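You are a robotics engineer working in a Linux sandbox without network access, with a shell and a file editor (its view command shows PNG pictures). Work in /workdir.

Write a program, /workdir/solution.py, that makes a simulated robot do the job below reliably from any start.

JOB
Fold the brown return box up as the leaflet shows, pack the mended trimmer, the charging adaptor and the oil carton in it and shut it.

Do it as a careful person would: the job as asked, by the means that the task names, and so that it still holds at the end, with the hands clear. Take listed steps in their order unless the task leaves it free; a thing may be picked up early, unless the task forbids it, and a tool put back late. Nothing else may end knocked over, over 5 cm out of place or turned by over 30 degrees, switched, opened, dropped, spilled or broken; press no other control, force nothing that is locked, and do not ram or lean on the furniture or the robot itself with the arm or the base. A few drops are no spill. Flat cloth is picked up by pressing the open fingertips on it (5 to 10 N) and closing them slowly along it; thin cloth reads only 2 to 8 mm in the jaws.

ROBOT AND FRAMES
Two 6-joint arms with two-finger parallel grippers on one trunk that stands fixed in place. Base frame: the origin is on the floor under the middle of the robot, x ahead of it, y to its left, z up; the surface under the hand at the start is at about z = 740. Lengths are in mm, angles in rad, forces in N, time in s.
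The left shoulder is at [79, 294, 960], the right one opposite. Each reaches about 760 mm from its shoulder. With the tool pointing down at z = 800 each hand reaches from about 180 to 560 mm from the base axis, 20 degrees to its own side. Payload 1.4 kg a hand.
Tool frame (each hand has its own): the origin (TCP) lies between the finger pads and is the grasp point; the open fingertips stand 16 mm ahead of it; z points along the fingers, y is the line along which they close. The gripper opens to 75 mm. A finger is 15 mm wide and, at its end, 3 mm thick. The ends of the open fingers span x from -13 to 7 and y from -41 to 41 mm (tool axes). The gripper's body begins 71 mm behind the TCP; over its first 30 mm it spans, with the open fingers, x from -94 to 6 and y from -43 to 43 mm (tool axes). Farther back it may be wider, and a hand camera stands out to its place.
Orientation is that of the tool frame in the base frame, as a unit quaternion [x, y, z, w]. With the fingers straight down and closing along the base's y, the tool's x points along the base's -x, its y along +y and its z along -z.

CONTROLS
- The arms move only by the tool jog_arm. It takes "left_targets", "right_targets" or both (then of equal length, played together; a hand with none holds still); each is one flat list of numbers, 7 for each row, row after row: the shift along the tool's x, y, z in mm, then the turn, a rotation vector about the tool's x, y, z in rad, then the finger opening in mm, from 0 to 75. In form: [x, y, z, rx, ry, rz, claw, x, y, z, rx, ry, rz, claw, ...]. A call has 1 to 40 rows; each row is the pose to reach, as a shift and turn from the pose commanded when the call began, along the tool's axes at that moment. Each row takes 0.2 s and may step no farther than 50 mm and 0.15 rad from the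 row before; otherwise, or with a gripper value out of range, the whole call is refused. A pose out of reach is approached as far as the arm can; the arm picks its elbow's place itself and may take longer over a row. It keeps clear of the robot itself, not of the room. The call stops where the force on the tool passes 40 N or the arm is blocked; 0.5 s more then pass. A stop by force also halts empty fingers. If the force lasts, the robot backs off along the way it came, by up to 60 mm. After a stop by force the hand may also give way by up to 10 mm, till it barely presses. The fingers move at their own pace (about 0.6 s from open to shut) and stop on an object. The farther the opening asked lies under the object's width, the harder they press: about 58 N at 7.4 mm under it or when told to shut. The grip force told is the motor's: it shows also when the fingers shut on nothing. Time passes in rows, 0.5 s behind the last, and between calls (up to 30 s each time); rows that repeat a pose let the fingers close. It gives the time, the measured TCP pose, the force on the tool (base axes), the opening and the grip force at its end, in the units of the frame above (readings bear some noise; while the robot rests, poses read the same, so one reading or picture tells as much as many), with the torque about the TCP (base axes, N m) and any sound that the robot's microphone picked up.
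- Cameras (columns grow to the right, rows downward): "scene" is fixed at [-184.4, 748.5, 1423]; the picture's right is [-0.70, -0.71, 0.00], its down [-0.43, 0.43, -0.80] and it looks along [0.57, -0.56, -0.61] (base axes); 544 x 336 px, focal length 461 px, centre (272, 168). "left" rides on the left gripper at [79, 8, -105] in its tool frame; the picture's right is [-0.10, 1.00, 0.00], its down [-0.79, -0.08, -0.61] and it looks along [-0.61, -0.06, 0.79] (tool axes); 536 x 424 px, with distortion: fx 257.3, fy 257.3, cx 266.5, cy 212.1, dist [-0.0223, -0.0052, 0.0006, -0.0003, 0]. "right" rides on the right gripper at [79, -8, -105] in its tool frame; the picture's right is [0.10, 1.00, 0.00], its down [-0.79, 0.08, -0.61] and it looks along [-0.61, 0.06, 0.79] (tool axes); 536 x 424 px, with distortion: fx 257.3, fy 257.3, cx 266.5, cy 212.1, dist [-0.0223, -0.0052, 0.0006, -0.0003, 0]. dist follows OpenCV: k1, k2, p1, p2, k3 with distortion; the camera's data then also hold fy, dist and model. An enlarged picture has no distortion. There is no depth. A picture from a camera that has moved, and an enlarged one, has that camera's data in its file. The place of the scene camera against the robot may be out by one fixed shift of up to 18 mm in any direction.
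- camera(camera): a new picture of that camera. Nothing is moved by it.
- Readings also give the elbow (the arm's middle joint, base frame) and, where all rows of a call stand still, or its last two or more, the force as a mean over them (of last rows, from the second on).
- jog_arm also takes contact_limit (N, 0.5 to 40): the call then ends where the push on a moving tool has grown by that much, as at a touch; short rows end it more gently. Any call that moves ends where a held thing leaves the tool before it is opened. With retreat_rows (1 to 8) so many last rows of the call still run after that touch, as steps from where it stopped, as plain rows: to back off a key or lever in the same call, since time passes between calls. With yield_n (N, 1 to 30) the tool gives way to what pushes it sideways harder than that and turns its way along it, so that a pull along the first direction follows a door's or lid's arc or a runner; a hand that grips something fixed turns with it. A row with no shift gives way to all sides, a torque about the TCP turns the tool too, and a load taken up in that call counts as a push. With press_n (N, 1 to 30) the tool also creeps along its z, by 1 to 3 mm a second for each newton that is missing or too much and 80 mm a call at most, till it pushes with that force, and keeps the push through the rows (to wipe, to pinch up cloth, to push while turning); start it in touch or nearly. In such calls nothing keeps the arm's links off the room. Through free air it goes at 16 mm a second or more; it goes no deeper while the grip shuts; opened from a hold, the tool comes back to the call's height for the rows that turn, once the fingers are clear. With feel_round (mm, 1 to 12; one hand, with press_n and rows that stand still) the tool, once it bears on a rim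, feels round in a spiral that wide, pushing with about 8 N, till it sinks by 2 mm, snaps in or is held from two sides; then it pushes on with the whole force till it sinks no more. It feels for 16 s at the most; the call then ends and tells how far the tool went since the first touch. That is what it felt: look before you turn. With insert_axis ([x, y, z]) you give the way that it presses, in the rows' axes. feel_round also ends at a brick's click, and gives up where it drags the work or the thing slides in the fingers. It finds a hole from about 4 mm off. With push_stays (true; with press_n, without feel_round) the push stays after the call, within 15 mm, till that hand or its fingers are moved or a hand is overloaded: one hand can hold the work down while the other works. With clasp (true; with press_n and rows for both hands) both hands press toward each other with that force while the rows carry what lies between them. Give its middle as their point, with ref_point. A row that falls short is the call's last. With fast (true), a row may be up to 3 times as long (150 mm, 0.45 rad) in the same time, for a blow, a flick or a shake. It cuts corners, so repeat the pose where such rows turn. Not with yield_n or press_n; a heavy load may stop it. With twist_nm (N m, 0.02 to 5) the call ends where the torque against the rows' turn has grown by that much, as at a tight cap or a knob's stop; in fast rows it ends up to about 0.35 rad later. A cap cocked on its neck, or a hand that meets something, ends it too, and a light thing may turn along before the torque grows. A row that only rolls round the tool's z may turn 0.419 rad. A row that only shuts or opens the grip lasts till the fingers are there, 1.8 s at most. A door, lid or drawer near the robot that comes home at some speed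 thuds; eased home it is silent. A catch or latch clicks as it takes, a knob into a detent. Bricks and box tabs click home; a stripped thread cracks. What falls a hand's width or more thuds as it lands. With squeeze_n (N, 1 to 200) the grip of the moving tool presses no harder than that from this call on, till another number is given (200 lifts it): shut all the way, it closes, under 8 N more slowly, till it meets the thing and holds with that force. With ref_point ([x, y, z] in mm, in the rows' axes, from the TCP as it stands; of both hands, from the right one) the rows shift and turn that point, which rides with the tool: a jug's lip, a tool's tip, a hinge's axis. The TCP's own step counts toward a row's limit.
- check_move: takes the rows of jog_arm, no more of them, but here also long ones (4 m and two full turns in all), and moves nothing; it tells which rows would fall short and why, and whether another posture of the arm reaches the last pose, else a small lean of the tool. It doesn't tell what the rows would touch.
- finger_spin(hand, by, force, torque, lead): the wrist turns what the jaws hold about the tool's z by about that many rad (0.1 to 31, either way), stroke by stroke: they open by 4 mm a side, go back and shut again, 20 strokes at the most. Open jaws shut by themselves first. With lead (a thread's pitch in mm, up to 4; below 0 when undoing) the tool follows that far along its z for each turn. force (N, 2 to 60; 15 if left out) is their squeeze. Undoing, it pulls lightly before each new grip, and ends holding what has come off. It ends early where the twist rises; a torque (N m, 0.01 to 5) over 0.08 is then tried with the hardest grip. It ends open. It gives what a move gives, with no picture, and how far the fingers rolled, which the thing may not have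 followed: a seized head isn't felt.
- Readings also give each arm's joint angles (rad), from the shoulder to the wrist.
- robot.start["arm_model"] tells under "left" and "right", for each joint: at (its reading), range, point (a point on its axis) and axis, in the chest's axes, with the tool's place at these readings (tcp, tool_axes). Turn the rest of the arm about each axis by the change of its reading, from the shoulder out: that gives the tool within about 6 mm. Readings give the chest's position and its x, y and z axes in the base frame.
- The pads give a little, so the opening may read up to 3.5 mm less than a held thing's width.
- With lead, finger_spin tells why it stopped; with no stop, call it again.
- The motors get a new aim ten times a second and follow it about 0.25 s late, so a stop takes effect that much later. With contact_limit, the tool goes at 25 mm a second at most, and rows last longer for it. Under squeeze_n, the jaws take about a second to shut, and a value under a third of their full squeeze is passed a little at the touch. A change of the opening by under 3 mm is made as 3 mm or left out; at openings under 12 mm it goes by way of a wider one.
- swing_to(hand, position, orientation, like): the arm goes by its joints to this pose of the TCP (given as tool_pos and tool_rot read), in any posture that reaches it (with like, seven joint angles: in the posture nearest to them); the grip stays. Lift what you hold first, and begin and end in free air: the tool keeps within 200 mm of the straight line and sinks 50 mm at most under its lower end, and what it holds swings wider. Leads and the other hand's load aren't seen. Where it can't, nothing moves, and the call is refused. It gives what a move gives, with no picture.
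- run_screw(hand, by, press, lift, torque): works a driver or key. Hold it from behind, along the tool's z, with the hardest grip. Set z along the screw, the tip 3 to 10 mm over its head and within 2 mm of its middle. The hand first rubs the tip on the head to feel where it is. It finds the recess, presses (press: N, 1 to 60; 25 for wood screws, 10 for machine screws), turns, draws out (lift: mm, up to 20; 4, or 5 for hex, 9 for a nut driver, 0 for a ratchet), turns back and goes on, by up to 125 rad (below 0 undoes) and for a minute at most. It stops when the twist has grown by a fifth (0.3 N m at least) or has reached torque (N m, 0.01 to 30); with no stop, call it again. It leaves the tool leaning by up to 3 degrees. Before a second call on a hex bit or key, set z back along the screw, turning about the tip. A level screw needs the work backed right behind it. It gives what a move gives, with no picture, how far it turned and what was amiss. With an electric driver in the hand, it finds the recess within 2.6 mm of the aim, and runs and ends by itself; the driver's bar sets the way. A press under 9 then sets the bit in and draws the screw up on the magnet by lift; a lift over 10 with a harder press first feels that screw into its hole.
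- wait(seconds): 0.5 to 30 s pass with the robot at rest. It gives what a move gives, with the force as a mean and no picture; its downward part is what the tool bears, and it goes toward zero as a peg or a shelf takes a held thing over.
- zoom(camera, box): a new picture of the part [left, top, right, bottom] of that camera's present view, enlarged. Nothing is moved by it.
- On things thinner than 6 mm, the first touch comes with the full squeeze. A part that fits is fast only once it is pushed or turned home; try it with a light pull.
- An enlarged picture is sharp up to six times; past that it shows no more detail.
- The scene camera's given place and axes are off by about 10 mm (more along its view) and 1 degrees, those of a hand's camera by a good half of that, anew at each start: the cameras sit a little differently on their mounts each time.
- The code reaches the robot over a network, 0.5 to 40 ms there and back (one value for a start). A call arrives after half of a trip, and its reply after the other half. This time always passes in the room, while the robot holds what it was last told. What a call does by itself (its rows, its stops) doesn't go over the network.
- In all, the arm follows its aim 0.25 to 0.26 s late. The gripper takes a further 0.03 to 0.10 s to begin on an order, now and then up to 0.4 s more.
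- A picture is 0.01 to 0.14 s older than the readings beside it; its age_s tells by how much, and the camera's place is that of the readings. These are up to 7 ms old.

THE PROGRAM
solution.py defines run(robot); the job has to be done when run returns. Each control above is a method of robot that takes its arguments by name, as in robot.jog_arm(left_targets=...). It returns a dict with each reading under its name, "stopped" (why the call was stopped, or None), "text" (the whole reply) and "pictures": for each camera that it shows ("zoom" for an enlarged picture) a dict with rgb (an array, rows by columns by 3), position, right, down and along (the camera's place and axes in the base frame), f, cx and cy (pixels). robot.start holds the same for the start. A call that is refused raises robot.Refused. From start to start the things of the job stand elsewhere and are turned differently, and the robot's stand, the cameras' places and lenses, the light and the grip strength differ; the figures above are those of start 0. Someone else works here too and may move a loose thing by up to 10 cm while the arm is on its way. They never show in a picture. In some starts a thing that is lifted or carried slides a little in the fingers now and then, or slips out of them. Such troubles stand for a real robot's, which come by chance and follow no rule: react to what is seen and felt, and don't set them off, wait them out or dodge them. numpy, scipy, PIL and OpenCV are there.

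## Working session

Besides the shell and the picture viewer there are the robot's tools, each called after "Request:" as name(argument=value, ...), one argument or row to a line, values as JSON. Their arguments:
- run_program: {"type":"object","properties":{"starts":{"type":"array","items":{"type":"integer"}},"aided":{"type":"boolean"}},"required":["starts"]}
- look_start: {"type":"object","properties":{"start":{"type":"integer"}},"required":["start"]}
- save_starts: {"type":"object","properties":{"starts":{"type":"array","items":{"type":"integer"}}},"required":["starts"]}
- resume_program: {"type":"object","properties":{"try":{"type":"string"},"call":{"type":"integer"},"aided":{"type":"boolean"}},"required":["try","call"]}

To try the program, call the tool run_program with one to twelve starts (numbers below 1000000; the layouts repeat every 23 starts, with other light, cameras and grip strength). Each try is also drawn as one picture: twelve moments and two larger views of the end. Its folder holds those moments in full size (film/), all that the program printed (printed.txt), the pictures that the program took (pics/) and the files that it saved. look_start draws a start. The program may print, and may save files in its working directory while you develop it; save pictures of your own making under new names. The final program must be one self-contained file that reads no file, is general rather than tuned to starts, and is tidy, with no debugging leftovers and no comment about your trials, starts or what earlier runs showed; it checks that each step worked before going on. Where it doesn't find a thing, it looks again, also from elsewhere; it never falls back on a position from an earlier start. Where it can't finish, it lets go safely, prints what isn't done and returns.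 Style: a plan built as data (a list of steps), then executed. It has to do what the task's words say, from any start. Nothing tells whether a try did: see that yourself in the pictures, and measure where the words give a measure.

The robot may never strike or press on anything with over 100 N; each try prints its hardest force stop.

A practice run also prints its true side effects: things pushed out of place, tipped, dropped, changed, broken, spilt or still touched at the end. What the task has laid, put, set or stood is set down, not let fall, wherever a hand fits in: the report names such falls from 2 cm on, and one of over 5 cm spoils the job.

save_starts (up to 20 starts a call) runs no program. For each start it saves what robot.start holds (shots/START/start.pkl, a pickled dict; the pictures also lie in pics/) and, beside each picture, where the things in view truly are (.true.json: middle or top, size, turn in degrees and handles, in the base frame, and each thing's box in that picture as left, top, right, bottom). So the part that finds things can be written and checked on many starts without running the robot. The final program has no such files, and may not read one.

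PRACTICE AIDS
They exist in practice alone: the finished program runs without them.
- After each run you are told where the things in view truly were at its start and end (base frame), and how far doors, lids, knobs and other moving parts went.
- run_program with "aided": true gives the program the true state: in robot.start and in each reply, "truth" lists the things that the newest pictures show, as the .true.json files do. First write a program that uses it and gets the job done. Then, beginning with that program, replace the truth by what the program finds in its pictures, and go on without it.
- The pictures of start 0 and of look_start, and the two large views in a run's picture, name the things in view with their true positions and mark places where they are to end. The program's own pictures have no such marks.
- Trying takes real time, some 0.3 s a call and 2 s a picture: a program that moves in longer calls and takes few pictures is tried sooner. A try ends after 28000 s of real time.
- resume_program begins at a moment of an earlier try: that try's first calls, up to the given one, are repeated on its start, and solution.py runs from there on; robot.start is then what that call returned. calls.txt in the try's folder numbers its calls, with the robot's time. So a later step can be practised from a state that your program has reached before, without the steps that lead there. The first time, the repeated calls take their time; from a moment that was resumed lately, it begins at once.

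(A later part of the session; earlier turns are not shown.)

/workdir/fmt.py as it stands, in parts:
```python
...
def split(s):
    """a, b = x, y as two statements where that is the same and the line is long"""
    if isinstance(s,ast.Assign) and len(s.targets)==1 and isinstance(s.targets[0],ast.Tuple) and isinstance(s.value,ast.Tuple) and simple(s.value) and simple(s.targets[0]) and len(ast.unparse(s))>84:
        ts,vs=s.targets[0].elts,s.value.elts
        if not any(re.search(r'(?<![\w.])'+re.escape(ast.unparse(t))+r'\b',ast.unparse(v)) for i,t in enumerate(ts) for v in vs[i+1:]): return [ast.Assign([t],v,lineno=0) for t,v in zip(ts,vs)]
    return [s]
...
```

Request:
run_program(
  starts=[34,24,44,42,26,27,38,40],
)

```text
start 34: the program ran to its end; ended at 1684 s after 1016 calls; force stops 0; side effects: oil carton was let fall 3 cm into its place; picture: runs/080_start34/film.png
truly, at the start (base frame, mm): brown return box middle [476.0, 181.0, 741.0], turned 21.0 degrees; mended trimmer middle [521.0, -65.0, 752.0], turned 6.0 degrees; brown return box inside top [475.0, 182.0, 743.0], turned 21.0 degrees; charging adaptor middle [495.0, -182.0, 752.0], turned -45.0 degrees; oil carton middle [623.0, -143.0, 752.0], turned -60.0 degrees; brown return box left back ear middle [318.0, 241.0, 741.0], turned to 0.0 degrees (shut 90.0, open 0.0); brown return box left side middle [357.0, 136.0, 741.0], turned to 0.0 degrees (shut 90.0, open 0.0); brown return box back wall middle [436.0, 286.0, 741.0], turned to -0.0 degrees (shut 90.0, open 0.0); brown return box left lid wing middle [288.0, 348.0, 741.0], turned to 0.0 degrees (shut 90.0, open 0.0); brown return box left front ear middle [396.0, 31.0, 741.0], turned to -0.0 degrees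 (shut 90.0, open 0.0); brown return box lid middle [399.0, 386.0, 741.0], turned to 0.0 degrees (shut 90.0, open 0.0); brown return box front wall middle [515.0, 76.0, 741.0], turned to -0.0 degrees (shut 90.0, open 0.0); brown return box wall top middle [525.0, 49.0, 741.0], turned to -0.0 degrees (shut 90.0, open 0.0); brown return box right back ear middle [556.0, 330.0, 741.0], turned to 0.0 degrees (shut 90.0, open 0.0); brown return box right side middle [595.0, 225.0, 741.0], turned to 0.0 degrees (shut 90.0, open 0.0); brown return box inner wall middle [535.0, 22.0, 741.0], turned to -0.0 degrees (shut 90.0, open 0.0)
truly, at the end (base frame, mm): brown return box middle [439.0, 86.0, 741.0], turned -9.0 degrees; mended trimmer middle [444.0, 101.0, 755.0], turned 82.0 degrees; brown return box inside top [439.0, 88.0, 743.0], turned -9.0 degrees; charging adaptor middle [381.0, 105.0, 755.0], turned 82.0 degrees; oil carton middle [495.0, 81.0, 755.0], turned 82.0 degrees; brown return box left back ear middle [379.0, 180.0, 767.0], turned to 89.4 degrees (shut 90.0, open 0.0); brown return box back wall middle [452.0, 173.0, 767.0], turned to 87.6 degrees (shut 90.0, open 0.0); brown return box wall top middle [427.0, 4.0, 793.0], turned to 76.6 degrees (shut 90.0, open 0.0); brown return box left front ear middle [355.0, 15.0, 767.0], turned to 89.6 degrees (shut 90.0, open 0.0); brown return box left lid wing middle [345.0, 105.0, 771.0], turned to 93.1 degrees (shut 90.0, open 0.0); brown return box front wall middle [426.0, 0.0, 767.0], turned to 89.6 degrees (shut 90.0, open 0.0); brown return box left side middle [339.0, 101.0, 767.0], turned to 89.5 degrees (shut 90.0, open 0.0); brown return box inner wall middle [427.0, 7.0, 769.0], turned to 102.4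 degrees (shut 90.0, open 0.0); brown return box lid flap middle [428.0, 12.0, 768.0], turned to 86.4 degrees (shut 90.0, open 0.0); brown return box lid middle [440.0, 93.0, 791.0], turned to 93.4 degrees (shut 90.0, open 0.0); brown return box right back ear middle [524.0, 158.0, 767.0], turned to 89.4 degrees (shut 90.0, open 0.0)
truly, parts that move: brown return box left back ear turns from 90 (shut) to 0 (open) degrees: 0 at the start, -1.5 to 145.4 on the way, 89.4 at the end; brown return box left side turns from 90 (shut) to 0 (open) degrees: 0 at the start, 0 to 135.1 on the way, 89.5 at the end; brown return box back wall turns from 90 (shut) to 0 (open) degrees: -0 at the start, -1 to 90.5 on the way, 87.6 at the end; brown return box left lid wing turns from 90 (shut) to 0 (open) degrees: 0 at the start, 0 to 158.5 on the way, 93.1 at the end; brown return box left front ear turns from 90 (shut) to 0 (open) degrees: -0 at the start, -4.4 to 147.5 on the way, 89.6 at the end; brown return box lid turns from 90 (shut) to 0 (open) degrees: 0 at the start, -0.5 to 93.4 on the way, 93.4 at the end; brown return box front wall turns from 90 (shut) to 0 (open) degrees: -0 at the start, -0.2 to 90.6 on the way, 89.6 at the end; brown return box wall top turns from 90 (shut) to 0 (open) degrees: -0 at the start, -7.7 to 80.4 on the way, 76.6 at the end
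Trouble while trying to fold the front wall up and over the ears: the inner wall does not roll down.
The box is packed and shut.

start 24: the program ran to its end; ended at 1446 s after 818 calls; force stops 0; side effects: none; picture: runs/080_start24/film.png
truly, at the start (base frame, mm): brown return box middle [450.0, 99.0, 741.0], turned 2.0 degrees; mended trimmer middle [507.0, -148.0, 752.0], turned 16.0 degrees; brown return box inside top [450.0, 100.0, 743.0], turned 2.0 degrees; charging adaptor middle [376.0, -335.0, 752.0], turned 177.0 degrees; oil carton middle [569.0, -307.0, 752.0], turned -99.0 degrees; brown return box left side middle [323.0, 94.0, 741.0], turned to 0.0 degrees (shut 90.0, open 0.0); brown return box left front ear middle [327.0, -18.0, 741.0], turned to -0.0 degrees (shut 90.0, open 0.0); brown return box left back ear middle [320.0, 206.0, 741.0], turned to 0.0 degrees (shut 90.0, open 0.0); brown return box front wall middle [454.0, -14.0, 741.0], turned to -0.0 degrees (shut 90.0, open 0.0); brown return box wall top middle [455.0, -43.0, 741.0], turned to -0.0 degrees (shut 90.0, open 0.0); brown return box back wall middle [447.0, 211.0, 741.0], turned to -0.0 degrees (shut 90.0, open 0.0); brown return box inner wall middle [456.0, -71.0, 741.0], turned to -0.0 degrees (shut 90.0, open 0.0); brown return box left lid wing middle [326.0, 317.0, 741.0], turned to 0.0 degrees (shut 90.0, open 0.0); brown return box right side middle [578.0, 103.0, 741.0], turned to 0.0 degrees (shut 90.0, open 0.0); brown return box lid middle [443.0, 318.0, 741.0], turned to 0.0 degrees (shut 90.0, open 0.0); brown return box right front ear middle [581.0, -9.0, 741.0], turned to -0.0 degrees (shut 90.0, open 0.0)
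truly, at the end (base frame, mm): brown return box middle [438.0, 134.0, 741.0], turned 0.0 degrees; mended trimmer middle [437.0, 138.0, 755.0], turned 90.0 degrees; brown return box inside top [438.0, 136.0, 743.0], turned 0.0 degrees; charging adaptor middle [382.0, 131.0, 755.0], turned -95.0 degrees; oil carton middle [495.0, 145.0, 755.0], turned -90.0 degrees; brown return box left back ear middle [365.0, 218.0, 767.0], turned to 89.4 degrees (shut 90.0, open 0.0); brown return box back wall middle [438.0, 222.0, 767.0], turned to 87.6 degrees (shut 90.0, open 0.0); brown return box left lid wing middle [341.0, 139.0, 772.0], turned to 90.3 degrees (shut 90.0, open 0.0); brown return box left side middle [336.0, 135.0, 767.0], turned to 89.4 degrees (shut 90.0, open 0.0); brown return box lid middle [438.0, 142.0, 791.0], turned to 93.1 degrees (shut 90.0, open 0.0); brown return box right back ear middle [511.0, 218.0, 767.0], turned to 89.4 degrees (shut 90.0, open 0.0); brown return box right lid wing middle [534.0, 138.0, 772.0], turned to 93.3 degrees (shut 90.0, open 0.0); brown return box left front ear middle [365.0, 51.0, 767.0], turned to 89.6 degrees (shut 90.0, open 0.0); brown return box right side middle [540.0, 134.0, 767.0], turned to 89.4 degrees (shut 90.0, open 0.0); brown return box wall top middle [438.0, 51.0, 793.0], turned to 75.7 degrees (shut 90.0, open 0.0); brown return box lid flap middle [438.0, 59.0, 769.0], turned to 86.7 degrees (shut 90.0, open 0.0)
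truly, parts that move: brown return box left side turns from 90 (shut) to 0 (open) degrees: 0 at the start, 0 to 130.8 on the way, 89.4 at the end; brown return box left front ear turns from 90 (shut) to 0 (open) degrees: -0 at the start, -0 to 148.3 on the way, 89.6 at the end; brown return box left back ear turns from 90 (shut) to 0 (open) degrees: 0 at the start, 0 to 146.8 on the way, 89.4 at the end; brown return box front wall turns from 90 (shut) to 0 (open) degrees: -0 at the start, -0.2 to 91.9 on the way, 89.6 at the end; brown return box wall top turns from 90 (shut) to 0 (open) degrees: -0 at the start, -0.5 to 79.6 on the way, 75.7 at the end; brown return box back wall turns from 90 (shut) to 0 (open) degrees: -0 at the start, -1.7 to 90.5 on the way, 87.6 at the end; brown return box inner wall turns from 90 (shut) to 0 (open) degrees: -0 at the start, -0 to 149.4 on the way, 103.2 at the end; brown return box left lid wing turns from 90 (shut) to 0 (open) degrees: 0 at the start, 0 to 155.6 on the way, 90.3 at the end
The box is packed and shut.

start 44: the program ran to its end; ended at 1368 s after 796 calls; force stops 0; side effects: none; picture: runs/080_start44/film.png
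truly, at the start (base frame, mm): brown return box middle [421.0, 32.0, 741.0], turned 21.0 degrees; mended trimmer middle [512.0, -218.0, 752.0], turned -169.0 degrees; brown return box inside top [420.0, 33.0, 743.0], turned 21.0 degrees; charging adaptor middle [256.0, -169.0, 752.0], turned 86.0 degrees; oil carton middle [369.0, -243.0, 752.0], turned -144.0 degrees; brown return box left side middle [302.0, -14.0, 741.0], turned to 0.0 degrees (shut 90.0, open 0.0); brown return box left back ear middle [262.0, 90.0, 741.0], turned to 0.0 degrees (shut 90.0, open 0.0); brown return box back wall middle [380.0, 136.0, 741.0], turned to -0.0 degrees (shut 90.0, open 0.0); brown return box left lid wing middle [231.0, 197.0, 741.0], turned to 0.0 degrees (shut 90.0, open 0.0); brown return box left front ear middle [343.0, -119.0, 741.0], turned to -0.0 degrees (shut 90.0, open 0.0); brown return box lid middle [341.0, 236.0, 741.0], turned to 0.0 degrees (shut 90.0, open 0.0); brown return box front wall middle [461.0, -73.0, 741.0], turned to -0.0 degrees (shut 90.0, open 0.0); brown return box wall top middle [472.0, -100.0, 741.0], turned to -0.0 degrees (shut 90.0, open 0.0); brown return box inner wall middle [482.0, -126.0, 741.0], turned to -0.0 degrees (shut 90.0, open 0.0); brown return box right back ear middle [498.0, 182.0, 741.0], turned to 0.0 degrees (shut 90.0, open 0.0); brown return box right side middle [539.0, 78.0, 741.0], turned to 0.0 degrees (shut 90.0, open 0.0)
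truly, at the end (base frame, mm): brown return box middle [409.0, 104.0, 741.0], turned 3.0 degrees; mended trimmer middle [407.0, 114.0, 755.0], turned -89.0 degrees; brown return box inside top [409.0, 106.0, 743.0], turned 3.0 degrees; charging adaptor middle [351.0, 116.0, 755.0], turned 94.0 degrees; oil carton middle [465.0, 112.0, 755.0], turned -87.0 degrees; brown return box left back ear middle [331.0, 183.0, 767.0], turned to 89.5 degrees (shut 90.0, open 0.0); brown return box back wall middle [404.0, 191.0, 767.0], turned to 88.0 degrees (shut 90.0, open 0.0); brown return box right back ear middle [477.0, 191.0, 767.0], turned to 89.5 degrees (shut 90.0, open 0.0); brown return box left lid wing middle [312.0, 102.0, 771.0], turned to 90.1 degrees (shut 90.0, open 0.0); brown return box left front ear middle [341.0, 16.0, 767.0], turned to 89.6 degrees (shut 90.0, open 0.0); brown return box lid middle [409.0, 111.0, 791.0], turned to 93.0 degrees (shut 90.0, open 0.0); brown return box left side middle [307.0, 98.0, 767.0], turned to 89.4 degrees (shut 90.0, open 0.0); brown return box wall top middle [414.0, 21.0, 793.0], turned to 76.0 degrees (shut 90.0, open 0.0); brown return box front wall middle [414.0, 17.0, 767.0], turned to 89.6 degrees (shut 90.0, open 0.0); brown return box inner wall middle [414.0, 24.0, 769.0], turned to 103.0 degrees (shut 90.0, open 0.0); brown return box lid flap middle [413.0, 29.0, 769.0], turned to 86.9 degrees (shut 90.0, open 0.0)
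truly, parts that move: brown return box left side turns from 90 (shut) to 0 (open) degrees: 0 at the start, 0 to 134.2 on the way, 89.4 at the end; brown return box left back ear turns from 90 (shut) to 0 (open) degrees: 0 at the start, -0.2 to 147.3 on the way, 89.5 at the end; brown return box back wall turns from 90 (shut) to 0 (open) degrees: -0 at the start, -1.7 to 90.5 on the way, 88 at the end; brown return box left lid wing turns from 90 (shut) to 0 (open) degrees: 0 at the start, 0 to 154.4 on the way, 90.1 at the end; brown return box left front ear turns from 90 (shut) to 0 (open) degrees: -0 at the start, -0.2 to 149.4 on the way, 89.6 at the end; brown return box lid turns from 90 (shut) to 0 (open) degrees: 0 at the start, -0.9 to 93 on the way, 93 at the end; brown return box front wall turns from 90 (shut) to 0 (open) degrees: -0 at the start, -0.2 to 90.9 on the way, 89.6 at the end; brown return box wall top turns from 90 (shut) to 0 (open) degrees: -0 at the start, -0.7 to 79.7 on the way, 76 at the end
Trouble while trying to fold the front wall up and over the ears: the right hand is held up.
The box is packed and shut.

start 42: the program ran to its end; ended at 1631 s after 987 calls; force stops 1, the hardest at 40 N; side effects: none; picture: runs/080_start42/film.png
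truly, at the start (base frame, mm): brown return box middle [337.0, 33.0, 741.0], turned 18.0 degrees; mended trimmer middle [551.0, -184.0, 752.0], turned -124.0 degrees; brown return box inside top [336.0, 34.0, 743.0], turned 18.0 degrees; charging adaptor middle [330.0, -272.0, 752.0], turned 63.0 degrees; oil carton middle [431.0, -226.0, 752.0], turned 139.0 degrees; brown return box left side middle [216.0, -8.0, 741.0], turned to 0.0 degrees (shut 90.0, open 0.0); brown return box back wall middle [301.0, 139.0, 741.0], turned to -0.0 degrees (shut 90.0, open 0.0); brown return box left back ear middle [181.0, 98.0, 741.0], turned to 0.0 degrees (shut 90.0, open 0.0); brown return box front wall middle [372.0, -74.0, 741.0], turned to -0.0 degrees (shut 90.0, open 0.0); brown return box left front ear middle [252.0, -114.0, 741.0], turned to -0.0 degrees (shut 90.0, open 0.0); brown return box wall top middle [381.0, -101.0, 741.0], turned to -0.0 degrees (shut 90.0, open 0.0); brown return box right side middle [457.0, 73.0, 741.0], turned to 0.0 degrees (shut 90.0, open 0.0); brown return box inner wall middle [390.0, -128.0, 741.0], turned to -0.0 degrees (shut 90.0, open 0.0); brown return box lid middle [267.0, 241.0, 741.0], turned to -0.0 degrees (shut 90.0, open 0.0); brown return box right back ear middle [422.0, 179.0, 741.0], turned to 0.0 degrees (shut 90.0, open 0.0); brown return box left lid wing middle [155.0, 207.0, 741.0], turned to 0.0 degrees (shut 90.0, open 0.0)
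truly, at the end (base frame, mm): brown return box middle [427.0, 27.0, 741.0], turned -4.0 degrees; mended trimmer middle [427.0, 39.0, 755.0], turned -95.0 degrees; brown return box inside top [427.0, 28.0, 743.0], turned -4.0 degrees; charging adaptor middle [369.0, 58.0, 755.0], turned 90.0 degrees; oil carton middle [483.0, 28.0, 755.0], turned -94.0 degrees; brown return box left lid wing middle [338.0, 180.0, 846.0], turned to 85.7 degrees (shut 90.0, open 0.0); brown return box lid flap middle [438.0, 210.0, 929.0], turned to 52.0 degrees (shut 90.0, open 0.0); brown return box lid middle [437.0, 191.0, 835.0], turned to 47.9 degrees (shut 90.0, open 0.0); brown return box wall top middle [422.0, -57.0, 793.0], turned to 75.4 degrees (shut 90.0, open 0.0); brown return box front wall middle [421.0, -60.0, 767.0], turned to 89.6 degrees (shut 90.0, open 0.0); brown return box inner wall middle [422.0, -53.0, 769.0], turned to 103.6 degrees (shut 90.0, open 0.0); brown return box left back ear middle [359.0, 117.0, 768.0], turned to 84.3 degrees (shut 90.0, open 0.0); brown return box right lid wing middle [531.0, 168.0, 846.0], turned to 93.7 degrees (shut 90.0, open 0.0); brown return box back wall middle [434.0, 137.0, 750.0], turned to 20.4 degrees (shut 90.0, open 0.0); brown return box left side middle [325.0, 33.0, 767.0], turned to 88.6 degrees (shut 90.0, open 0.0); brown return box right back ear middle [505.0, 107.0, 767.0], turned to 85.6 degrees (shut 90.0, open 0.0)
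truly, parts that move: brown return box left side turns from 90 (shut) to 0 (open) degrees: 0 at the start, 0 to 133.1 on the way, 88.6 at the end; brown return box back wall turns from 90 (shut) to 0 (open) degrees: -0 at the start, -1.2 to 90.5 on the way, 20.4 at the end; brown return box left back ear turns from 90 (shut) to 0 (open) degrees: 0 at the start, 0 to 146 on the way, 84.3 at the end; brown return box front wall turns from 90 (shut) to 0 (open) degrees: -0 at the start, -0.2 to 91.6 on the way, 89.6 at the end; brown return box left front ear turns from 90 (shut) to 0 (open) degrees: -0 at the start, -0.1 to 148.3 on the way, 89.6 at the end; brown return box wall top turns from 90 (shut) to 0 (open) degrees: -0 at the start, -0.6 to 80.1 on the way, 75.4 at the end; brown return box right side turns from 90 (shut) to 0 (open) degrees: 0 at the start, 0 to 125.5 on the way, 90.7 at the end; brown return box inner wall turns from 90 (shut) to 0 (open) degrees: -0 at the start, -0.3 to 146.6 on the way, 103.6 at the end
Trouble while trying to shut the lid: the lid does not stay shut.
Trouble while trying to shut the lid: the lid does not come over.
Trouble while trying to shut the lid: the lid does not come over.
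Trouble while trying to shut the lid: the lid does not stay shut.
Not done: shut the lid.

start 26: the program ran to its end; ended at 1752 s after 1006 calls; force stops 0; side effects: none; picture: runs/080_start26/film.png
truly, at the start (base frame, mm): brown return box middle [354.0, 88.0, 741.0], turned -1.0 degrees; mended trimmer middle [530.0, -230.0, 752.0], turned 141.0 degrees; brown return box inside top [354.0, 90.0, 743.0], turned -1.0 degrees; charging adaptor middle [224.0, -325.0, 752.0], turned -150.0 degrees; oil carton middle [383.0, -392.0, 752.0], turned -143.0 degrees; brown return box left front ear middle [224.0, -21.0, 741.0], turned to -0.0 degrees (shut 90.0, open 0.0); brown return box left side middle [227.0, 91.0, 741.0], turned to 0.0 degrees (shut 90.0, open 0.0); brown return box front wall middle [351.0, -24.0, 741.0], turned to -0.0 degrees (shut 90.0, open 0.0); brown return box wall top middle [351.0, -53.0, 741.0], turned to -0.0 degrees (shut 90.0, open 0.0); brown return box inner wall middle [350.0, -81.0, 741.0], turned to -0.0 degrees (shut 90.0, open 0.0); brown return box left back ear middle [230.0, 203.0, 741.0], turned to 0.0 degrees (shut 90.0, open 0.0); brown return box back wall middle [357.0, 200.0, 741.0], turned to -0.0 degrees (shut 90.0, open 0.0); brown return box right front ear middle [478.0, -28.0, 741.0], turned to -0.0 degrees (shut 90.0, open 0.0); brown return box right side middle [481.0, 85.0, 741.0], turned to 0.0 degrees (shut 90.0, open 0.0); brown return box right back ear middle [484.0, 196.0, 741.0], turned to 0.0 degrees (shut 90.0, open 0.0); brown return box left lid wing middle [243.0, 314.0, 741.0], turned to 0.0 degrees (shut 90.0, open 0.0)
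truly, at the end (base frame, mm): brown return box middle [412.0, 123.0, 741.0], turned 1.0 degrees; mended trimmer middle [412.0, 135.0, 755.0], turned -88.0 degrees; brown return box inside top [412.0, 124.0, 743.0], turned 1.0 degrees; charging adaptor middle [350.0, 115.0, 755.0], turned -87.0 degrees; oil carton middle [468.0, 127.0, 755.0], turned -89.0 degrees; brown return box left back ear middle [337.0, 204.0, 767.0], turned to 89.4 degrees (shut 90.0, open 0.0); brown return box back wall middle [410.0, 210.0, 767.0], turned to 87.5 degrees (shut 90.0, open 0.0); brown return box left lid wing middle [316.0, 124.0, 773.0], turned to 93.6 degrees (shut 90.0, open 0.0); brown return box right back ear middle [483.0, 208.0, 767.0], turned to 89.4 degrees (shut 90.0, open 0.0); brown return box left side middle [310.0, 120.0, 767.0], turned to 89.3 degrees (shut 90.0, open 0.0); brown return box lid middle [412.0, 130.0, 793.0], turned to 92.4 degrees (shut 90.0, open 0.0); brown return box left front ear middle [341.0, 38.0, 767.0], turned to 89.6 degrees (shut 90.0, open 0.0); brown return box wall top middle [414.0, 39.0, 793.0], turned to 75.7 degrees (shut 90.0, open 0.0); brown return box right lid wing middle [508.0, 129.0, 773.0], turned to 92.8 degrees (shut 90.0, open 0.0); brown return box front wall middle [414.0, 36.0, 767.0], turned to 89.6 degrees (shut 90.0, open 0.0); brown return box inner wall middle [414.0, 43.0, 769.0], turned to 103.3 degrees (shut 90.0, open 0.0)
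truly, parts that move: brown return box left front ear turns from 90 (shut) to 0 (open) degrees: -0 at the start, -0.1 to 147.9 on the way, 89.6 at the end; brown return box left side turns from 90 (shut) to 0 (open) degrees: 0 at the start, 0 to 134.1 on the way, 89.3 at the end; brown return box front wall turns from 90 (shut) to 0 (open) degrees: -0 at the start, -0.2 to 90.8 on the way, 89.6 at the end; brown return box wall top turns from 90 (shut) to 0 (open) degrees: -0 at the start, -0.4 to 80.1 on the way, 75.7 at the end; brown return box inner wall turns from 90 (shut) to 0 (open) degrees: -0 at the start, -0 to 150.1 on the way, 103.3 at the end; brown return box left back ear turns from 90 (shut) to 0 (open) degrees: 0 at the start, 0 to 147.2 on the way, 89.4 at the end; brown return box back wall turns from 90 (shut) to 0 (open) degrees: -0 at the start, -2.9 to 90.5 on the way, 87.5 at the end; brown return box right front ear turns from 90 (shut) to 0 (open) degrees: -0 at the start, -3.7 to 150.5 on the way, 89.6 at the end
Trouble while trying to turn the far back ear in: the far back ear does not stay in.
Trouble while trying to fold the front wall up and over the ears: the tabs have not clicked home.
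The box is packed and shut.

start 27: the program ran to its end; ended at 1458 s after 876 calls; force stops 0; side effects: return adaptor was dropped, not set down; charging adaptor was let fall 7 cm into its place; picture: runs/080_start27/film.png
truly, at the start (base frame, mm): brown return box middle [388.0, 132.0, 741.0], turned 8.0 degrees; mended trimmer middle [464.0, -161.0, 752.0], turned -176.0 degrees; brown return box inside top [388.0, 134.0, 743.0], turned 8.0 degrees; charging adaptor middle [319.0, -219.0, 752.0], turned 29.0 degrees; oil carton middle [435.0, -299.0, 752.0], turned 94.0 degrees; brown return box left side middle [262.0, 113.0, 741.0], turned to 0.0 degrees (shut 90.0, open 0.0); brown return box left front ear middle [279.0, 2.0, 741.0], turned to -0.0 degrees (shut 90.0, open 0.0); brown return box front wall middle [405.0, 21.0, 741.0], turned to -0.0 degrees (shut 90.0, open 0.0); brown return box left back ear middle [246.0, 224.0, 741.0], turned to 0.0 degrees (shut 90.0, open 0.0); brown return box wall top middle [409.0, -8.0, 741.0], turned to -0.0 degrees (shut 90.0, open 0.0); brown return box back wall middle [372.0, 243.0, 741.0], turned to -0.0 degrees (shut 90.0, open 0.0); brown return box inner wall middle [413.0, -36.0, 741.0], turned to -0.0 degrees (shut 90.0, open 0.0); brown return box right side middle [514.0, 151.0, 741.0], turned to 0.0 degrees (shut 90.0, open 0.0); brown return box right front ear middle [530.0, 39.0, 741.0], turned to -0.0 degrees (shut 90.0, open 0.0); brown return box right back ear middle [497.0, 261.0, 741.0], turned to 0.0 degrees (shut 90.0, open 0.0); brown return box left lid wing middle [240.0, 335.0, 741.0], turned to 0.0 degrees (shut 90.0, open 0.0)
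truly, at the end (base frame, mm): brown return box middle [426.0, 118.0, 741.0], turned -3.0 degrees; charging adaptor middle [367.0, 132.0, 755.0], turned 89.0 degrees; brown return box left back ear middle [357.0, 206.0, 767.0], turned to 89.4 degrees (shut 90.0, open 0.0); brown return box back wall middle [431.0, 206.0, 767.0], turned to 87.0 degrees (shut 90.0, open 0.0); brown return box left lid wing middle [328.0, 126.0, 783.0], turned to 87.8 degrees (shut 90.0, open 0.0); brown return box left side middle [324.0, 124.0, 767.0], turned to 89.1 degrees (shut 90.0, open 0.0); brown return box lid middle [426.0, 126.0, 802.0], turned to 86.1 degrees (shut 90.0, open 0.0); brown return box wall top middle [421.0, 35.0, 793.0], turned to 75.9 degrees (shut 90.0, open 0.0); brown return box front wall middle [421.0, 32.0, 767.0], turned to 89.6 degrees (shut 90.0, open 0.0); brown return box lid flap middle [421.0, 44.0, 791.0], turned to 91.2 degrees (shut 90.0, open 0.0); brown return box right side middle [528.0, 112.0, 767.0], turned to 89.1 degrees (shut 90.0, open 0.0)
truly, parts that move: brown return box left side turns from 90 (shut) to 0 (open) degrees: 0 at the start, 0 to 134.3 on the way, 89.1 at the end; brown return box left front ear turns from 90 (shut) to 0 (open) degrees: -0 at the start, -0.3 to 149.5 on the way, 89.6 at the end; brown return box front wall turns from 90 (shut) to 0 (open) degrees: -0 at the start, -0.2 to 90.6 on the way, 89.6 at the end; brown return box left back ear turns from 90 (shut) to 0 (open) degrees: 0 at the start, -0.3 to 148.4 on the way, 89.4 at the end; brown return box wall top turns from 90 (shut) to 0 (open) degrees: -0 at the start, -0.6 to 80 on the way, 75.9 at the end; brown return box back wall turns from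 90 (shut) to 0 (open) degrees: -0 at the start, -1.2 to 90.5 on the way, 87 at the end; brown return box inner wall turns from 90 (shut) to 0 (open) degrees: -0 at the start, -0 to 146.1 on the way, 103 at the end; brown return box right side turns from 90 (shut) to 0 (open) degrees: 0 at the start, 0 to 136.2 on the way, 89.1 at the end
Trouble while trying to shut the lid: the lid does not stay shut.
The box is packed and shut.

start 38: the program ran to its end; ended at 1591 s after 955 calls; force stops 2, the hardest at 40 N; side effects: none; picture: runs/080_start38/film.png
truly, at the start (base frame, mm): brown return box middle [392.0, 125.0, 741.0], turned 38.0 degrees; mended trimmer middle [301.0, -256.0, 752.0], turned 32.0 degrees; brown return box inside top [391.0, 126.0, 743.0], turned 38.0 degrees; charging adaptor middle [311.0, -131.0, 752.0], turned -148.0 degrees; oil carton middle [421.0, -176.0, 752.0], turned 94.0 degrees; brown return box left side middle [292.0, 47.0, 741.0], turned to 0.0 degrees (shut 90.0, open 0.0); brown return box left back ear middle [224.0, 136.0, 741.0], turned to 0.0 degrees (shut 90.0, open 0.0); brown return box back wall middle [324.0, 214.0, 741.0], turned to -0.0 degrees (shut 90.0, open 0.0); brown return box left front ear middle [361.0, -42.0, 741.0], turned to -0.0 degrees (shut 90.0, open 0.0); brown return box left lid wing middle [164.0, 229.0, 741.0], turned to 0.0 degrees (shut 90.0, open 0.0); brown return box front wall middle [461.0, 36.0, 741.0], turned to -0.0 degrees (shut 90.0, open 0.0); brown return box lid middle [258.0, 298.0, 741.0], turned to -0.0 degrees (shut 90.0, open 0.0); brown return box wall top middle [479.0, 14.0, 741.0], turned to -0.0 degrees (shut 90.0, open 0.0);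 brown return box right side middle [493.0, 203.0, 741.0], turned to 0.0 degrees (shut 90.0, open 0.0); brown return box right back ear middle [424.0, 291.0, 741.0], turned to 0.0 degrees (shut 90.0, open 0.0); brown return box inner wall middle [496.0, -9.0, 741.0], turned to -0.0 degrees (shut 90.0, open 0.0)
truly, at the end (base frame, mm): brown return box middle [416.0, 112.0, 741.0], turned 0.0 degrees; brown return box left back ear middle [342.0, 194.0, 767.0], turned to 89.4 degrees (shut 90.0, open 0.0); brown return box back wall middle [415.0, 199.0, 767.0], turned to 87.5 degrees (shut 90.0, open 0.0); brown return box left lid wing middle [319.0, 115.0, 773.0], turned to 91.4 degrees (shut 90.0, open 0.0); brown return box left side middle [314.0, 111.0, 767.0], turned to 89.4 degrees (shut 90.0, open 0.0); brown return box lid middle [415.0, 119.0, 793.0], turned to 92.3 degrees (shut 90.0, open 0.0); brown return box wall top middle [416.0, 28.0, 793.0], turned to 77.1 degrees (shut 90.0, open 0.0); brown return box front wall middle [416.0, 25.0, 767.0], turned to 89.6 degrees (shut 90.0, open 0.0); brown return box inner wall middle [416.0, 32.0, 769.0], turned to 101.9 degrees (shut 90.0, open 0.0); brown return box lid flap middle [416.0, 36.0, 772.0], turned to 87.3 degrees (shut 90.0, open 0.0); brown return box right side middle [517.0, 113.0, 767.0], turned to 89.4 degrees (shut 90.0, open 0.0)
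truly, parts that move: brown return box left side turns from 90 (shut) to 0 (open) degrees: 0 at the start, 0 to 136.5 on the way, 89.4 at the end; brown return box left back ear turns from 90 (shut) to 0 (open) degrees: 0 at the start, -4 to 147.6 on the way, 89.4 at the end; brown return box back wall turns from 90 (shut) to 0 (open) degrees: -0 at the start, -1.3 to 90.5 on the way, 87.5 at the end; brown return box left front ear turns from 90 (shut) to 0 (open) degrees: -0 at the start, -4.1 to 148.6 on the way, 89.6 at the end; brown return box left lid wing turns from 90 (shut) to 0 (open) degrees: 0 at the start, 0 to 161.9 on the way, 91.4 at the end; brown return box front wall turns from 90 (shut) to 0 (open) degrees: -0 at the start, -0.2 to 91.7 on the way, 89.6 at the end; brown return box lid turns from 90 (shut) to 0 (open) degrees: -0 at the start, -0.9 to 92.4 on the way, 92.3 at the end; brown return box wall top turns from 90 (shut) to 0 (open) degrees: -0 at the start, -0.7 to 79.6 on the way, 77.1 at the end
Trouble while trying to shut the lid: the lid does not stay shut.
The box is packed and shut.

start 40: the program ran to its end; ended at 1954 s after 1098 calls; force stops 2, the hardest at 40 N; side effects: none; picture: runs/080_start40/film.png
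truly, at the start (base frame, mm): brown return box middle [360.0, 138.0, 741.0], turned 29.0 degrees; mended trimmer middle [419.0, -252.0, 752.0], turned 103.0 degrees; brown return box inside top [359.0, 140.0, 743.0], turned 29.0 degrees; charging adaptor middle [251.0, -138.0, 752.0], turned 2.0 degrees; oil carton middle [297.0, -267.0, 752.0], turned -116.0 degrees; brown return box left side middle [249.0, 77.0, 741.0], turned to 0.0 degrees (shut 90.0, open 0.0); brown return box front wall middle [414.0, 40.0, 741.0], turned to -0.0 degrees (shut 90.0, open 0.0); brown return box left front ear middle [303.0, -22.0, 741.0], turned to -0.0 degrees (shut 90.0, open 0.0); brown return box wall top middle [428.0, 15.0, 741.0], turned to -0.0 degrees (shut 90.0, open 0.0); brown return box inner wall middle [442.0, -10.0, 741.0], turned to -0.0 degrees (shut 90.0, open 0.0); brown return box back wall middle [305.0, 237.0, 741.0], turned to -0.0 degrees (shut 90.0, open 0.0); brown return box left back ear middle [195.0, 175.0, 741.0], turned to 0.0 degrees (shut 90.0, open 0.0); brown return box right side middle [471.0, 200.0, 741.0], turned to 0.0 degrees (shut 90.0, open 0.0); brown return box right front ear middle [526.0, 102.0, 741.0], turned to -0.0 degrees (shut 90.0, open 0.0); brown return box right back ear middle [417.0, 298.0, 741.0], turned to 0.0 degrees (shut 90.0, open 0.0); brown return box lid middle [254.0, 330.0, 741.0], turned to 0.0 degrees (shut 90.0, open 0.0)
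truly, at the end (base frame, mm): brown return box middle [409.0, 125.0, 741.0], turned 2.0 degrees; mended trimmer middle [407.0, 136.0, 755.0], turned 90.0 degrees; brown return box inside top [409.0, 126.0, 743.0], turned 2.0 degrees; charging adaptor middle [349.0, 128.0, 755.0], turned 93.0 degrees; oil carton middle [464.0, 130.0, 755.0], turned -88.0 degrees; brown return box left back ear middle [332.0, 205.0, 767.0], turned to 89.4 degrees (shut 90.0, open 0.0); brown return box back wall middle [405.0, 212.0, 767.0], turned to 87.6 degrees (shut 90.0, open 0.0); brown return box right back ear middle [479.0, 211.0, 767.0], turned to 90.6 degrees (shut 90.0, open 0.0); brown return box left lid wing middle [312.0, 125.0, 772.0], turned to 90.9 degrees (shut 90.0, open 0.0); brown return box lid middle [409.0, 132.0, 792.0], turned to 92.9 degrees (shut 90.0, open 0.0); brown return box left side middle [307.0, 121.0, 767.0], turned to 89.3 degrees (shut 90.0, open 0.0); brown return box left front ear middle [340.0, 38.0, 767.0], turned to 89.6 degrees (shut 90.0, open 0.0); brown return box right lid wing middle [505.0, 133.0, 772.0], turned to 92.7 degrees (shut 90.0, open 0.0); brown return box wall top middle [412.0, 41.0, 793.0], turned to 75.6 degrees (shut 90.0, open 0.0); brown return box right side middle [511.0, 129.0, 767.0], turned to 89.3 degrees (shut 90.0, open 0.0); brown return box front wall middle [413.0, 38.0, 767.0], turned to 89.6 degrees (shut 90.0, open 0.0)
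truly, parts that move: brown return box left side turns from 90 (shut) to 0 (open) degrees: 0 at the start, 0 to 129.6 on the way, 89.3 at the end; brown return box front wall turns from 90 (shut) to 0 (open) degrees: -0 at the start, -0.4 to 91.4 on the way, 89.6 at the end; brown return box left front ear turns from 90 (shut) to 0 (open) degrees: -0 at the start, -0.8 to 147.1 on the way, 89.6 at the end; brown return box wall top turns from 90 (shut) to 0 (open) degrees: -0 at the start, -0.8 to 79.9 on the way, 75.6 at the end; brown return box inner wall turns from 90 (shut) to 0 (open) degrees: -0 at the start, -0 to 146.7 on the way, 103.3 at the end; brown return box back wall turns from 90 (shut) to 0 (open) degrees: -0 at the start, -11.3 to 90.5 on the way, 87.6 at the end; brown return box left back ear turns from 90 (shut) to 0 (open) degrees: 0 at the start, -0.8 to 145.9 on the way, 89.4 at the end; brown return box right side turns from 90 (shut) to 0 (open) degrees: 0 at the start, 0 to 135.3 on the way, 89.3 at the end
Trouble while trying to turn the far back ear in: the far back ear does not stay in.
Trouble while trying to turn the far back ear in: the far back ear does not stay in.
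Trouble while trying to turn the far back ear in: the box is not to be seen.
Trouble while trying to fold the front wall up and over the ears: the tabs have not clicked home.
The box is packed and shut.
```

```bash
cd /workdir; for s in 34 24 44 42 26 27 38 40; do echo $s $(stat -c %y runs/080_start$s/calls.txt | cut -c12-19) $(ls runs/080_start$s/pics/*.png | wc -l); done
for s in 42 27 38 24; do echo "== $s"; tail -230 runs/080_start$s/calls.txt | awk '{ if($4=="jog_arm") n++; else { printf "%dj %s@%d(%d) ", n, substr($4,1,1), $2,$1; n=0 } }'; echo; ls runs/080_start$s/pics/*.png | xargs -n1 basename | sort -n | tail -24 | sed 's/.png//; s/_right/r/; s/_left/l/' | tr '\n' ' '; echo; done
```

```text
34 00:00:00 148
24 00:00:00 122
44 00:00:00 117
42 00:00:00 139
26 00:00:00 145
27 00:00:00 123
38 00:00:00 136
40 00:00:00 161
== 42
1j c@1286(759) 1j c@1290(761) 1j c@1298(763) 2j c@1303(766) 13j c@1332(780) 1j c@1336(782) 28j c@1375(811) 35j w@1420(847) 0j c@1420(848) 1j c@1424(850) 1j c@1427(852) 31j c@1466(884) 0j c@1466(885) 3j w@1475(889) 0j c@1475(890) 1j c@1478(892) 1j c@1483(894) 2j c@1497(897) 2j c@1509(900) 20j c@1538(921) 3j w@1546(925) 0j c@1546(926) 1j c@1550(928) 1j c@1554(930) 27j c@1592(958) 0j c@1592(959) 23j w@1624(983) 0j c@1624(984) 1j c@1628(986) 
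822l 824r 827l 841l 843r 873r 910r 912l 915r 947r 948r 953r 955l 957l 960l 964r 985r 990r 992l 994r 1023r 1024r 1049r 1051l 
== 27
1j c@1136(648) 1j c@1138(650) 2j c@1140(653) 7j c@1150(661) 1j c@1152(663) 2j c@1154(666) 7j c@1164(674) 1j c@1166(676) 3j c@1169(680) 6j c@1184(687) 7j c@1192(695) 1j c@1197(697) 2j c@1199(700) 5j c@1212(706) 6j c@1221(713) 1j c@1226(715) 1j c@1234(717) 2j c@1240(720) 13j c@1269(734) 1j c@1274(736) 31j c@1317(768) 35j w@1364(804) 0j c@1364(805) 1j c@1368(807) 1j c@1372(809) 28j c@1408(838) 0j c@1408(839) 34j w@1453(874) 0j c@1453(875) 
716r 718r 721r 729r 731r 735r 742r 750r 752r 755r 762r 769r 771l 773r 776l 791l 793r 825r 863r 865l 867r 897r 898r 934r 
== 38
5j c@1253(731) 1j c@1263(733) 9j w@1276(743) 0j c@1276(744) 1j c@1281(746) 1j c@1284(748) 3j c@1289(752) 5j c@1301(758) 6j c@1309(765) 1j c@1315(767) 2j c@1317(770) 9j c@1330(780) 1j c@1336(782) 3j c@1339(786) 8j c@1355(795) 6j c@1364(802) 1j c@1369(804) 1j c@1376(806) 2j c@1381(809) 13j c@1409(823) 1j c@1413(825) 29j c@1453(855) 35j w@1499(891) 0j c@1499(892) 1j c@1503(894) 1j c@1507(896) 1j c@1510(898) 1j c@1517(900) 26j c@1555(927) 25j w@1587(953) 0j c@1587(954) 
806r 810r 816r 823r 826l 829l 839r 841l 845l 854l 861l 863l 865r 868l 883l 885r 915r 953r 955l 957r 959r 961r 989r 1016r 
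== 24
9j w@1093(598) 3j c@1097(602) 2j c@1100(605) 5j w@1114(611) 3j c@1119(615) 2j c@1122(618) 7j w@1140(626) 3j c@1144(630) 1j c@1152(632) 11j w@1168(644) 0j c@1169(645) 1j c@1173(647) 2j c@1175(650) 9j c@1188(660) 1j c@1194(662) 1j c@1195(664) 5j c@1209(670) 8j c@1220(679) 1j c@1223(681) 2j c@1225(684) 6j c@1237(691) 7j c@1246(699) 1j c@1252(701) 1j c@1253(703) 5j c@1267(709) 5j c@1276(715) 1j c@1280(717) 1j c@1293(719) 9j w@1307(729) 0j c@1307(730) 2j c@1315(733) 1j c@1323(735) 2j c@1328(738) 12j c@1356(751) 1j c@1361(753) 29j c@1402(783) 32j w@1441(816) 0j c@1441(817) 
705r 715r 717r 719r 726r 735r 737r 740r 747r 755r 757r 759r 765r 772r 774l 776r 787r 790l 792r 795l 809l 811r 841r 876r 
```

```bash
cd /workdir; cat > tmp/m.py <<'E'
import sys,glob,os
from PIL import Image,ImageDraw
# m.py start:idx,... (idx from the end of the picture list)
fs=[]
for a in sys.argv[1:]:
    s,ids=a.split(':'); L=sorted(glob.glob('runs/080_start%s/pics/*.png'%s),key=lambda f:int(os.path.basename(f).split('_')[0]))
    for i in ids.split(','): fs.append([f for f in L if os.path.basename(f).split('_')[0]==i][0])
W,H=420,332; n=4; o=Image.new('RGB',(W*n,H*((len(fs)+n-1)//n)))
for i,f in enumerate(fs):
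    im=Image.open(f).resize((W,H)); ImageDraw.Draw(im).text((4,4),f[14:16]+' '+os.path.basename(f),fill=(255,255,0)); o.paste(im,(W*(i%n),H*(i//n)))
o.save('tmp/i.png')
E
python3 tmp/m.py 42:843,873,910,912,947,948,953,985 27:825,863,897,898,934 38:915,953,1016
```

```text
(no output)
```

View /workdir/tmp/i.png

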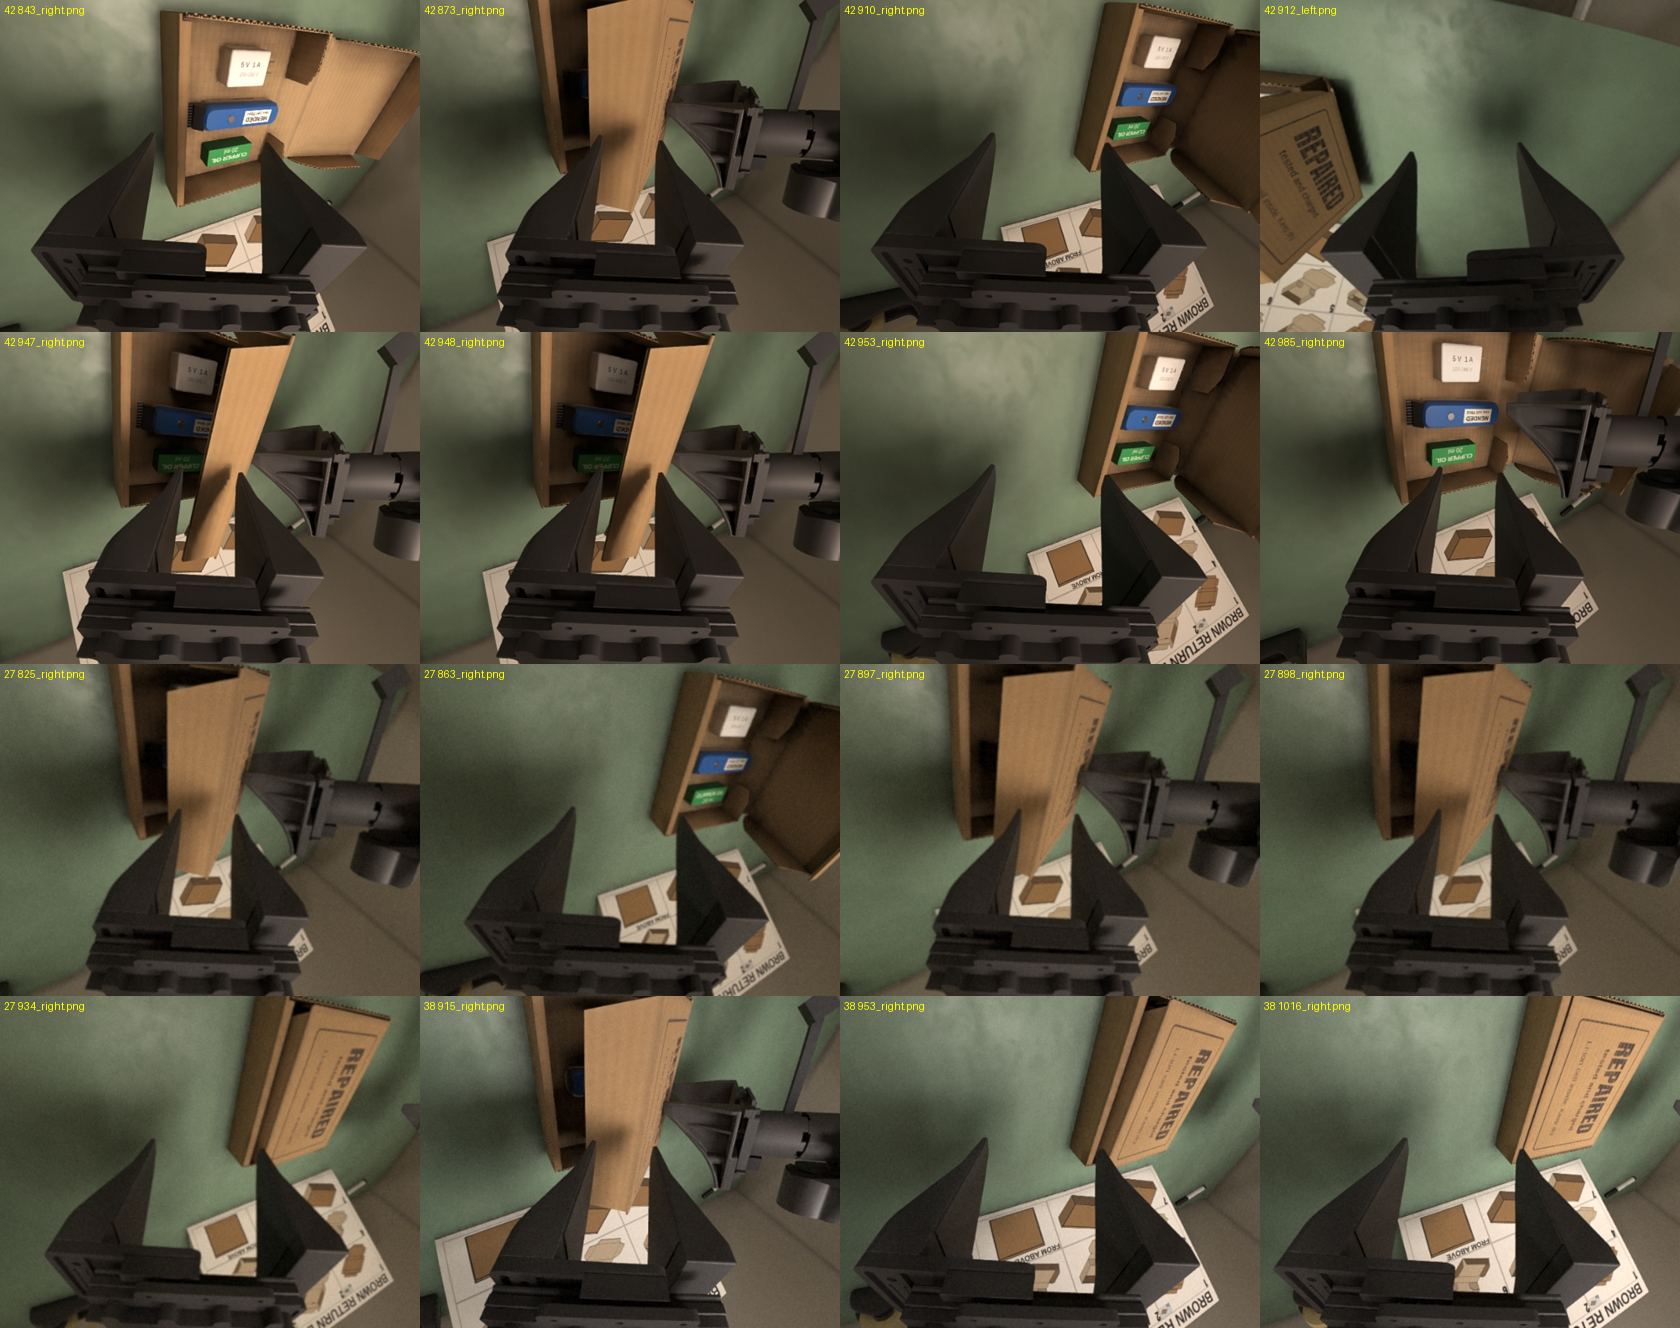

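```bash
cd /workdir; python3 tmp/m.py 27:750,752,755,762,769,771,773,776; sed -n 690,716p runs/080_start27/calls.txt | tr '\n' ';'; grep -n "ITEMS=" -A4 src/a_geo.py | cut -c1-260; sed -n '/^def scan_fold/,/^def /p' src/b_see.py; cat runs/080_start27/printed.txt
```

```text
690 1187.1 s jog_arm;691 1188.8 s jog_arm;692 1190.2 s jog_arm;693 1191.5 s jog_arm;694 1192.8 s jog_arm;695 1192.8 s camera;696 1197.2 s jog_arm;697 1197.2 s camera;698 1198.4 s jog_arm;699 1199.3 s jog_arm;700 1199.4 s camera;701 1200.4 s jog_arm;702 1202.1 s jog_arm;703 1205.7 s jog_arm;704 1207.4 s jog_arm;705 1212.0 s jog_arm;706 1212.0 s camera;707 1214.1 s jog_arm;708 1215.1 s jog_arm;709 1216.8 s jog_arm;710 1218.1 s jog_arm;711 1219.5 s jog_arm;712 1221.0 s jog_arm;713 1221.1 s camera;714 1226.2 s jog_arm;715 1226.2 s camera;716 1234.9 s jog_arm;94:ITEMS={'trimmer':Item((127,33,24),7,0,-2),'adaptor':Item((50,38,25),1,18,-60),'oil carton':Item((72,28,24),0,0,54)}
95-def item_corners(name,T):
96-    half=np.divide(ITEMS[name].size,2); signs=lattice(*[(-1,1)]*3)
97-    return xf(T,np.concatenate([signs*(half-ITEMS[name].chamfer*(1-axis)) for axis in np.eye(3)])+UP*half[2])
98-def item_points(name,T):
def scan_fold(view,camera,angles,name,low,high):
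    """The fold angle in this range at which a panel's edges and outline best agree with the picture."""
    moving=family(name); T=inv(camera); trials=np.arange(low,high+.1,2.); scores=[]
    def cover(angles,names):
        poses=panel_poses(angles); return view.fill([xf(T@poses[n],EDGE_POINT[EDGE_PANEL==NAMES.index(n)]) for n in names])
    evidence=view.card*(view.mask==0)*(cover(angles,set(NAMES)-set(moving))==0)
    for angle in trials:
        trial={**angles,name:angle}; edges=Edges(trial,camera[:3,3],moving); rows,_,found,strength,size=edges.match(view,camera,2.5)
        off=np.linalg.norm(found-view.project(xf(T,edges.points[rows])),axis=1); scores.append((np.minimum(strength*1.4,1)*np.exp(-off**2/8)-.25)@size+(evidence*cover(trial,moving)).sum()/80)
    return float(trials[np.argmax(scores)])
def item_pixels(view,name):
Trouble while trying to shut the lid: the lid does not stay shut.
The box is packed and shut.
```

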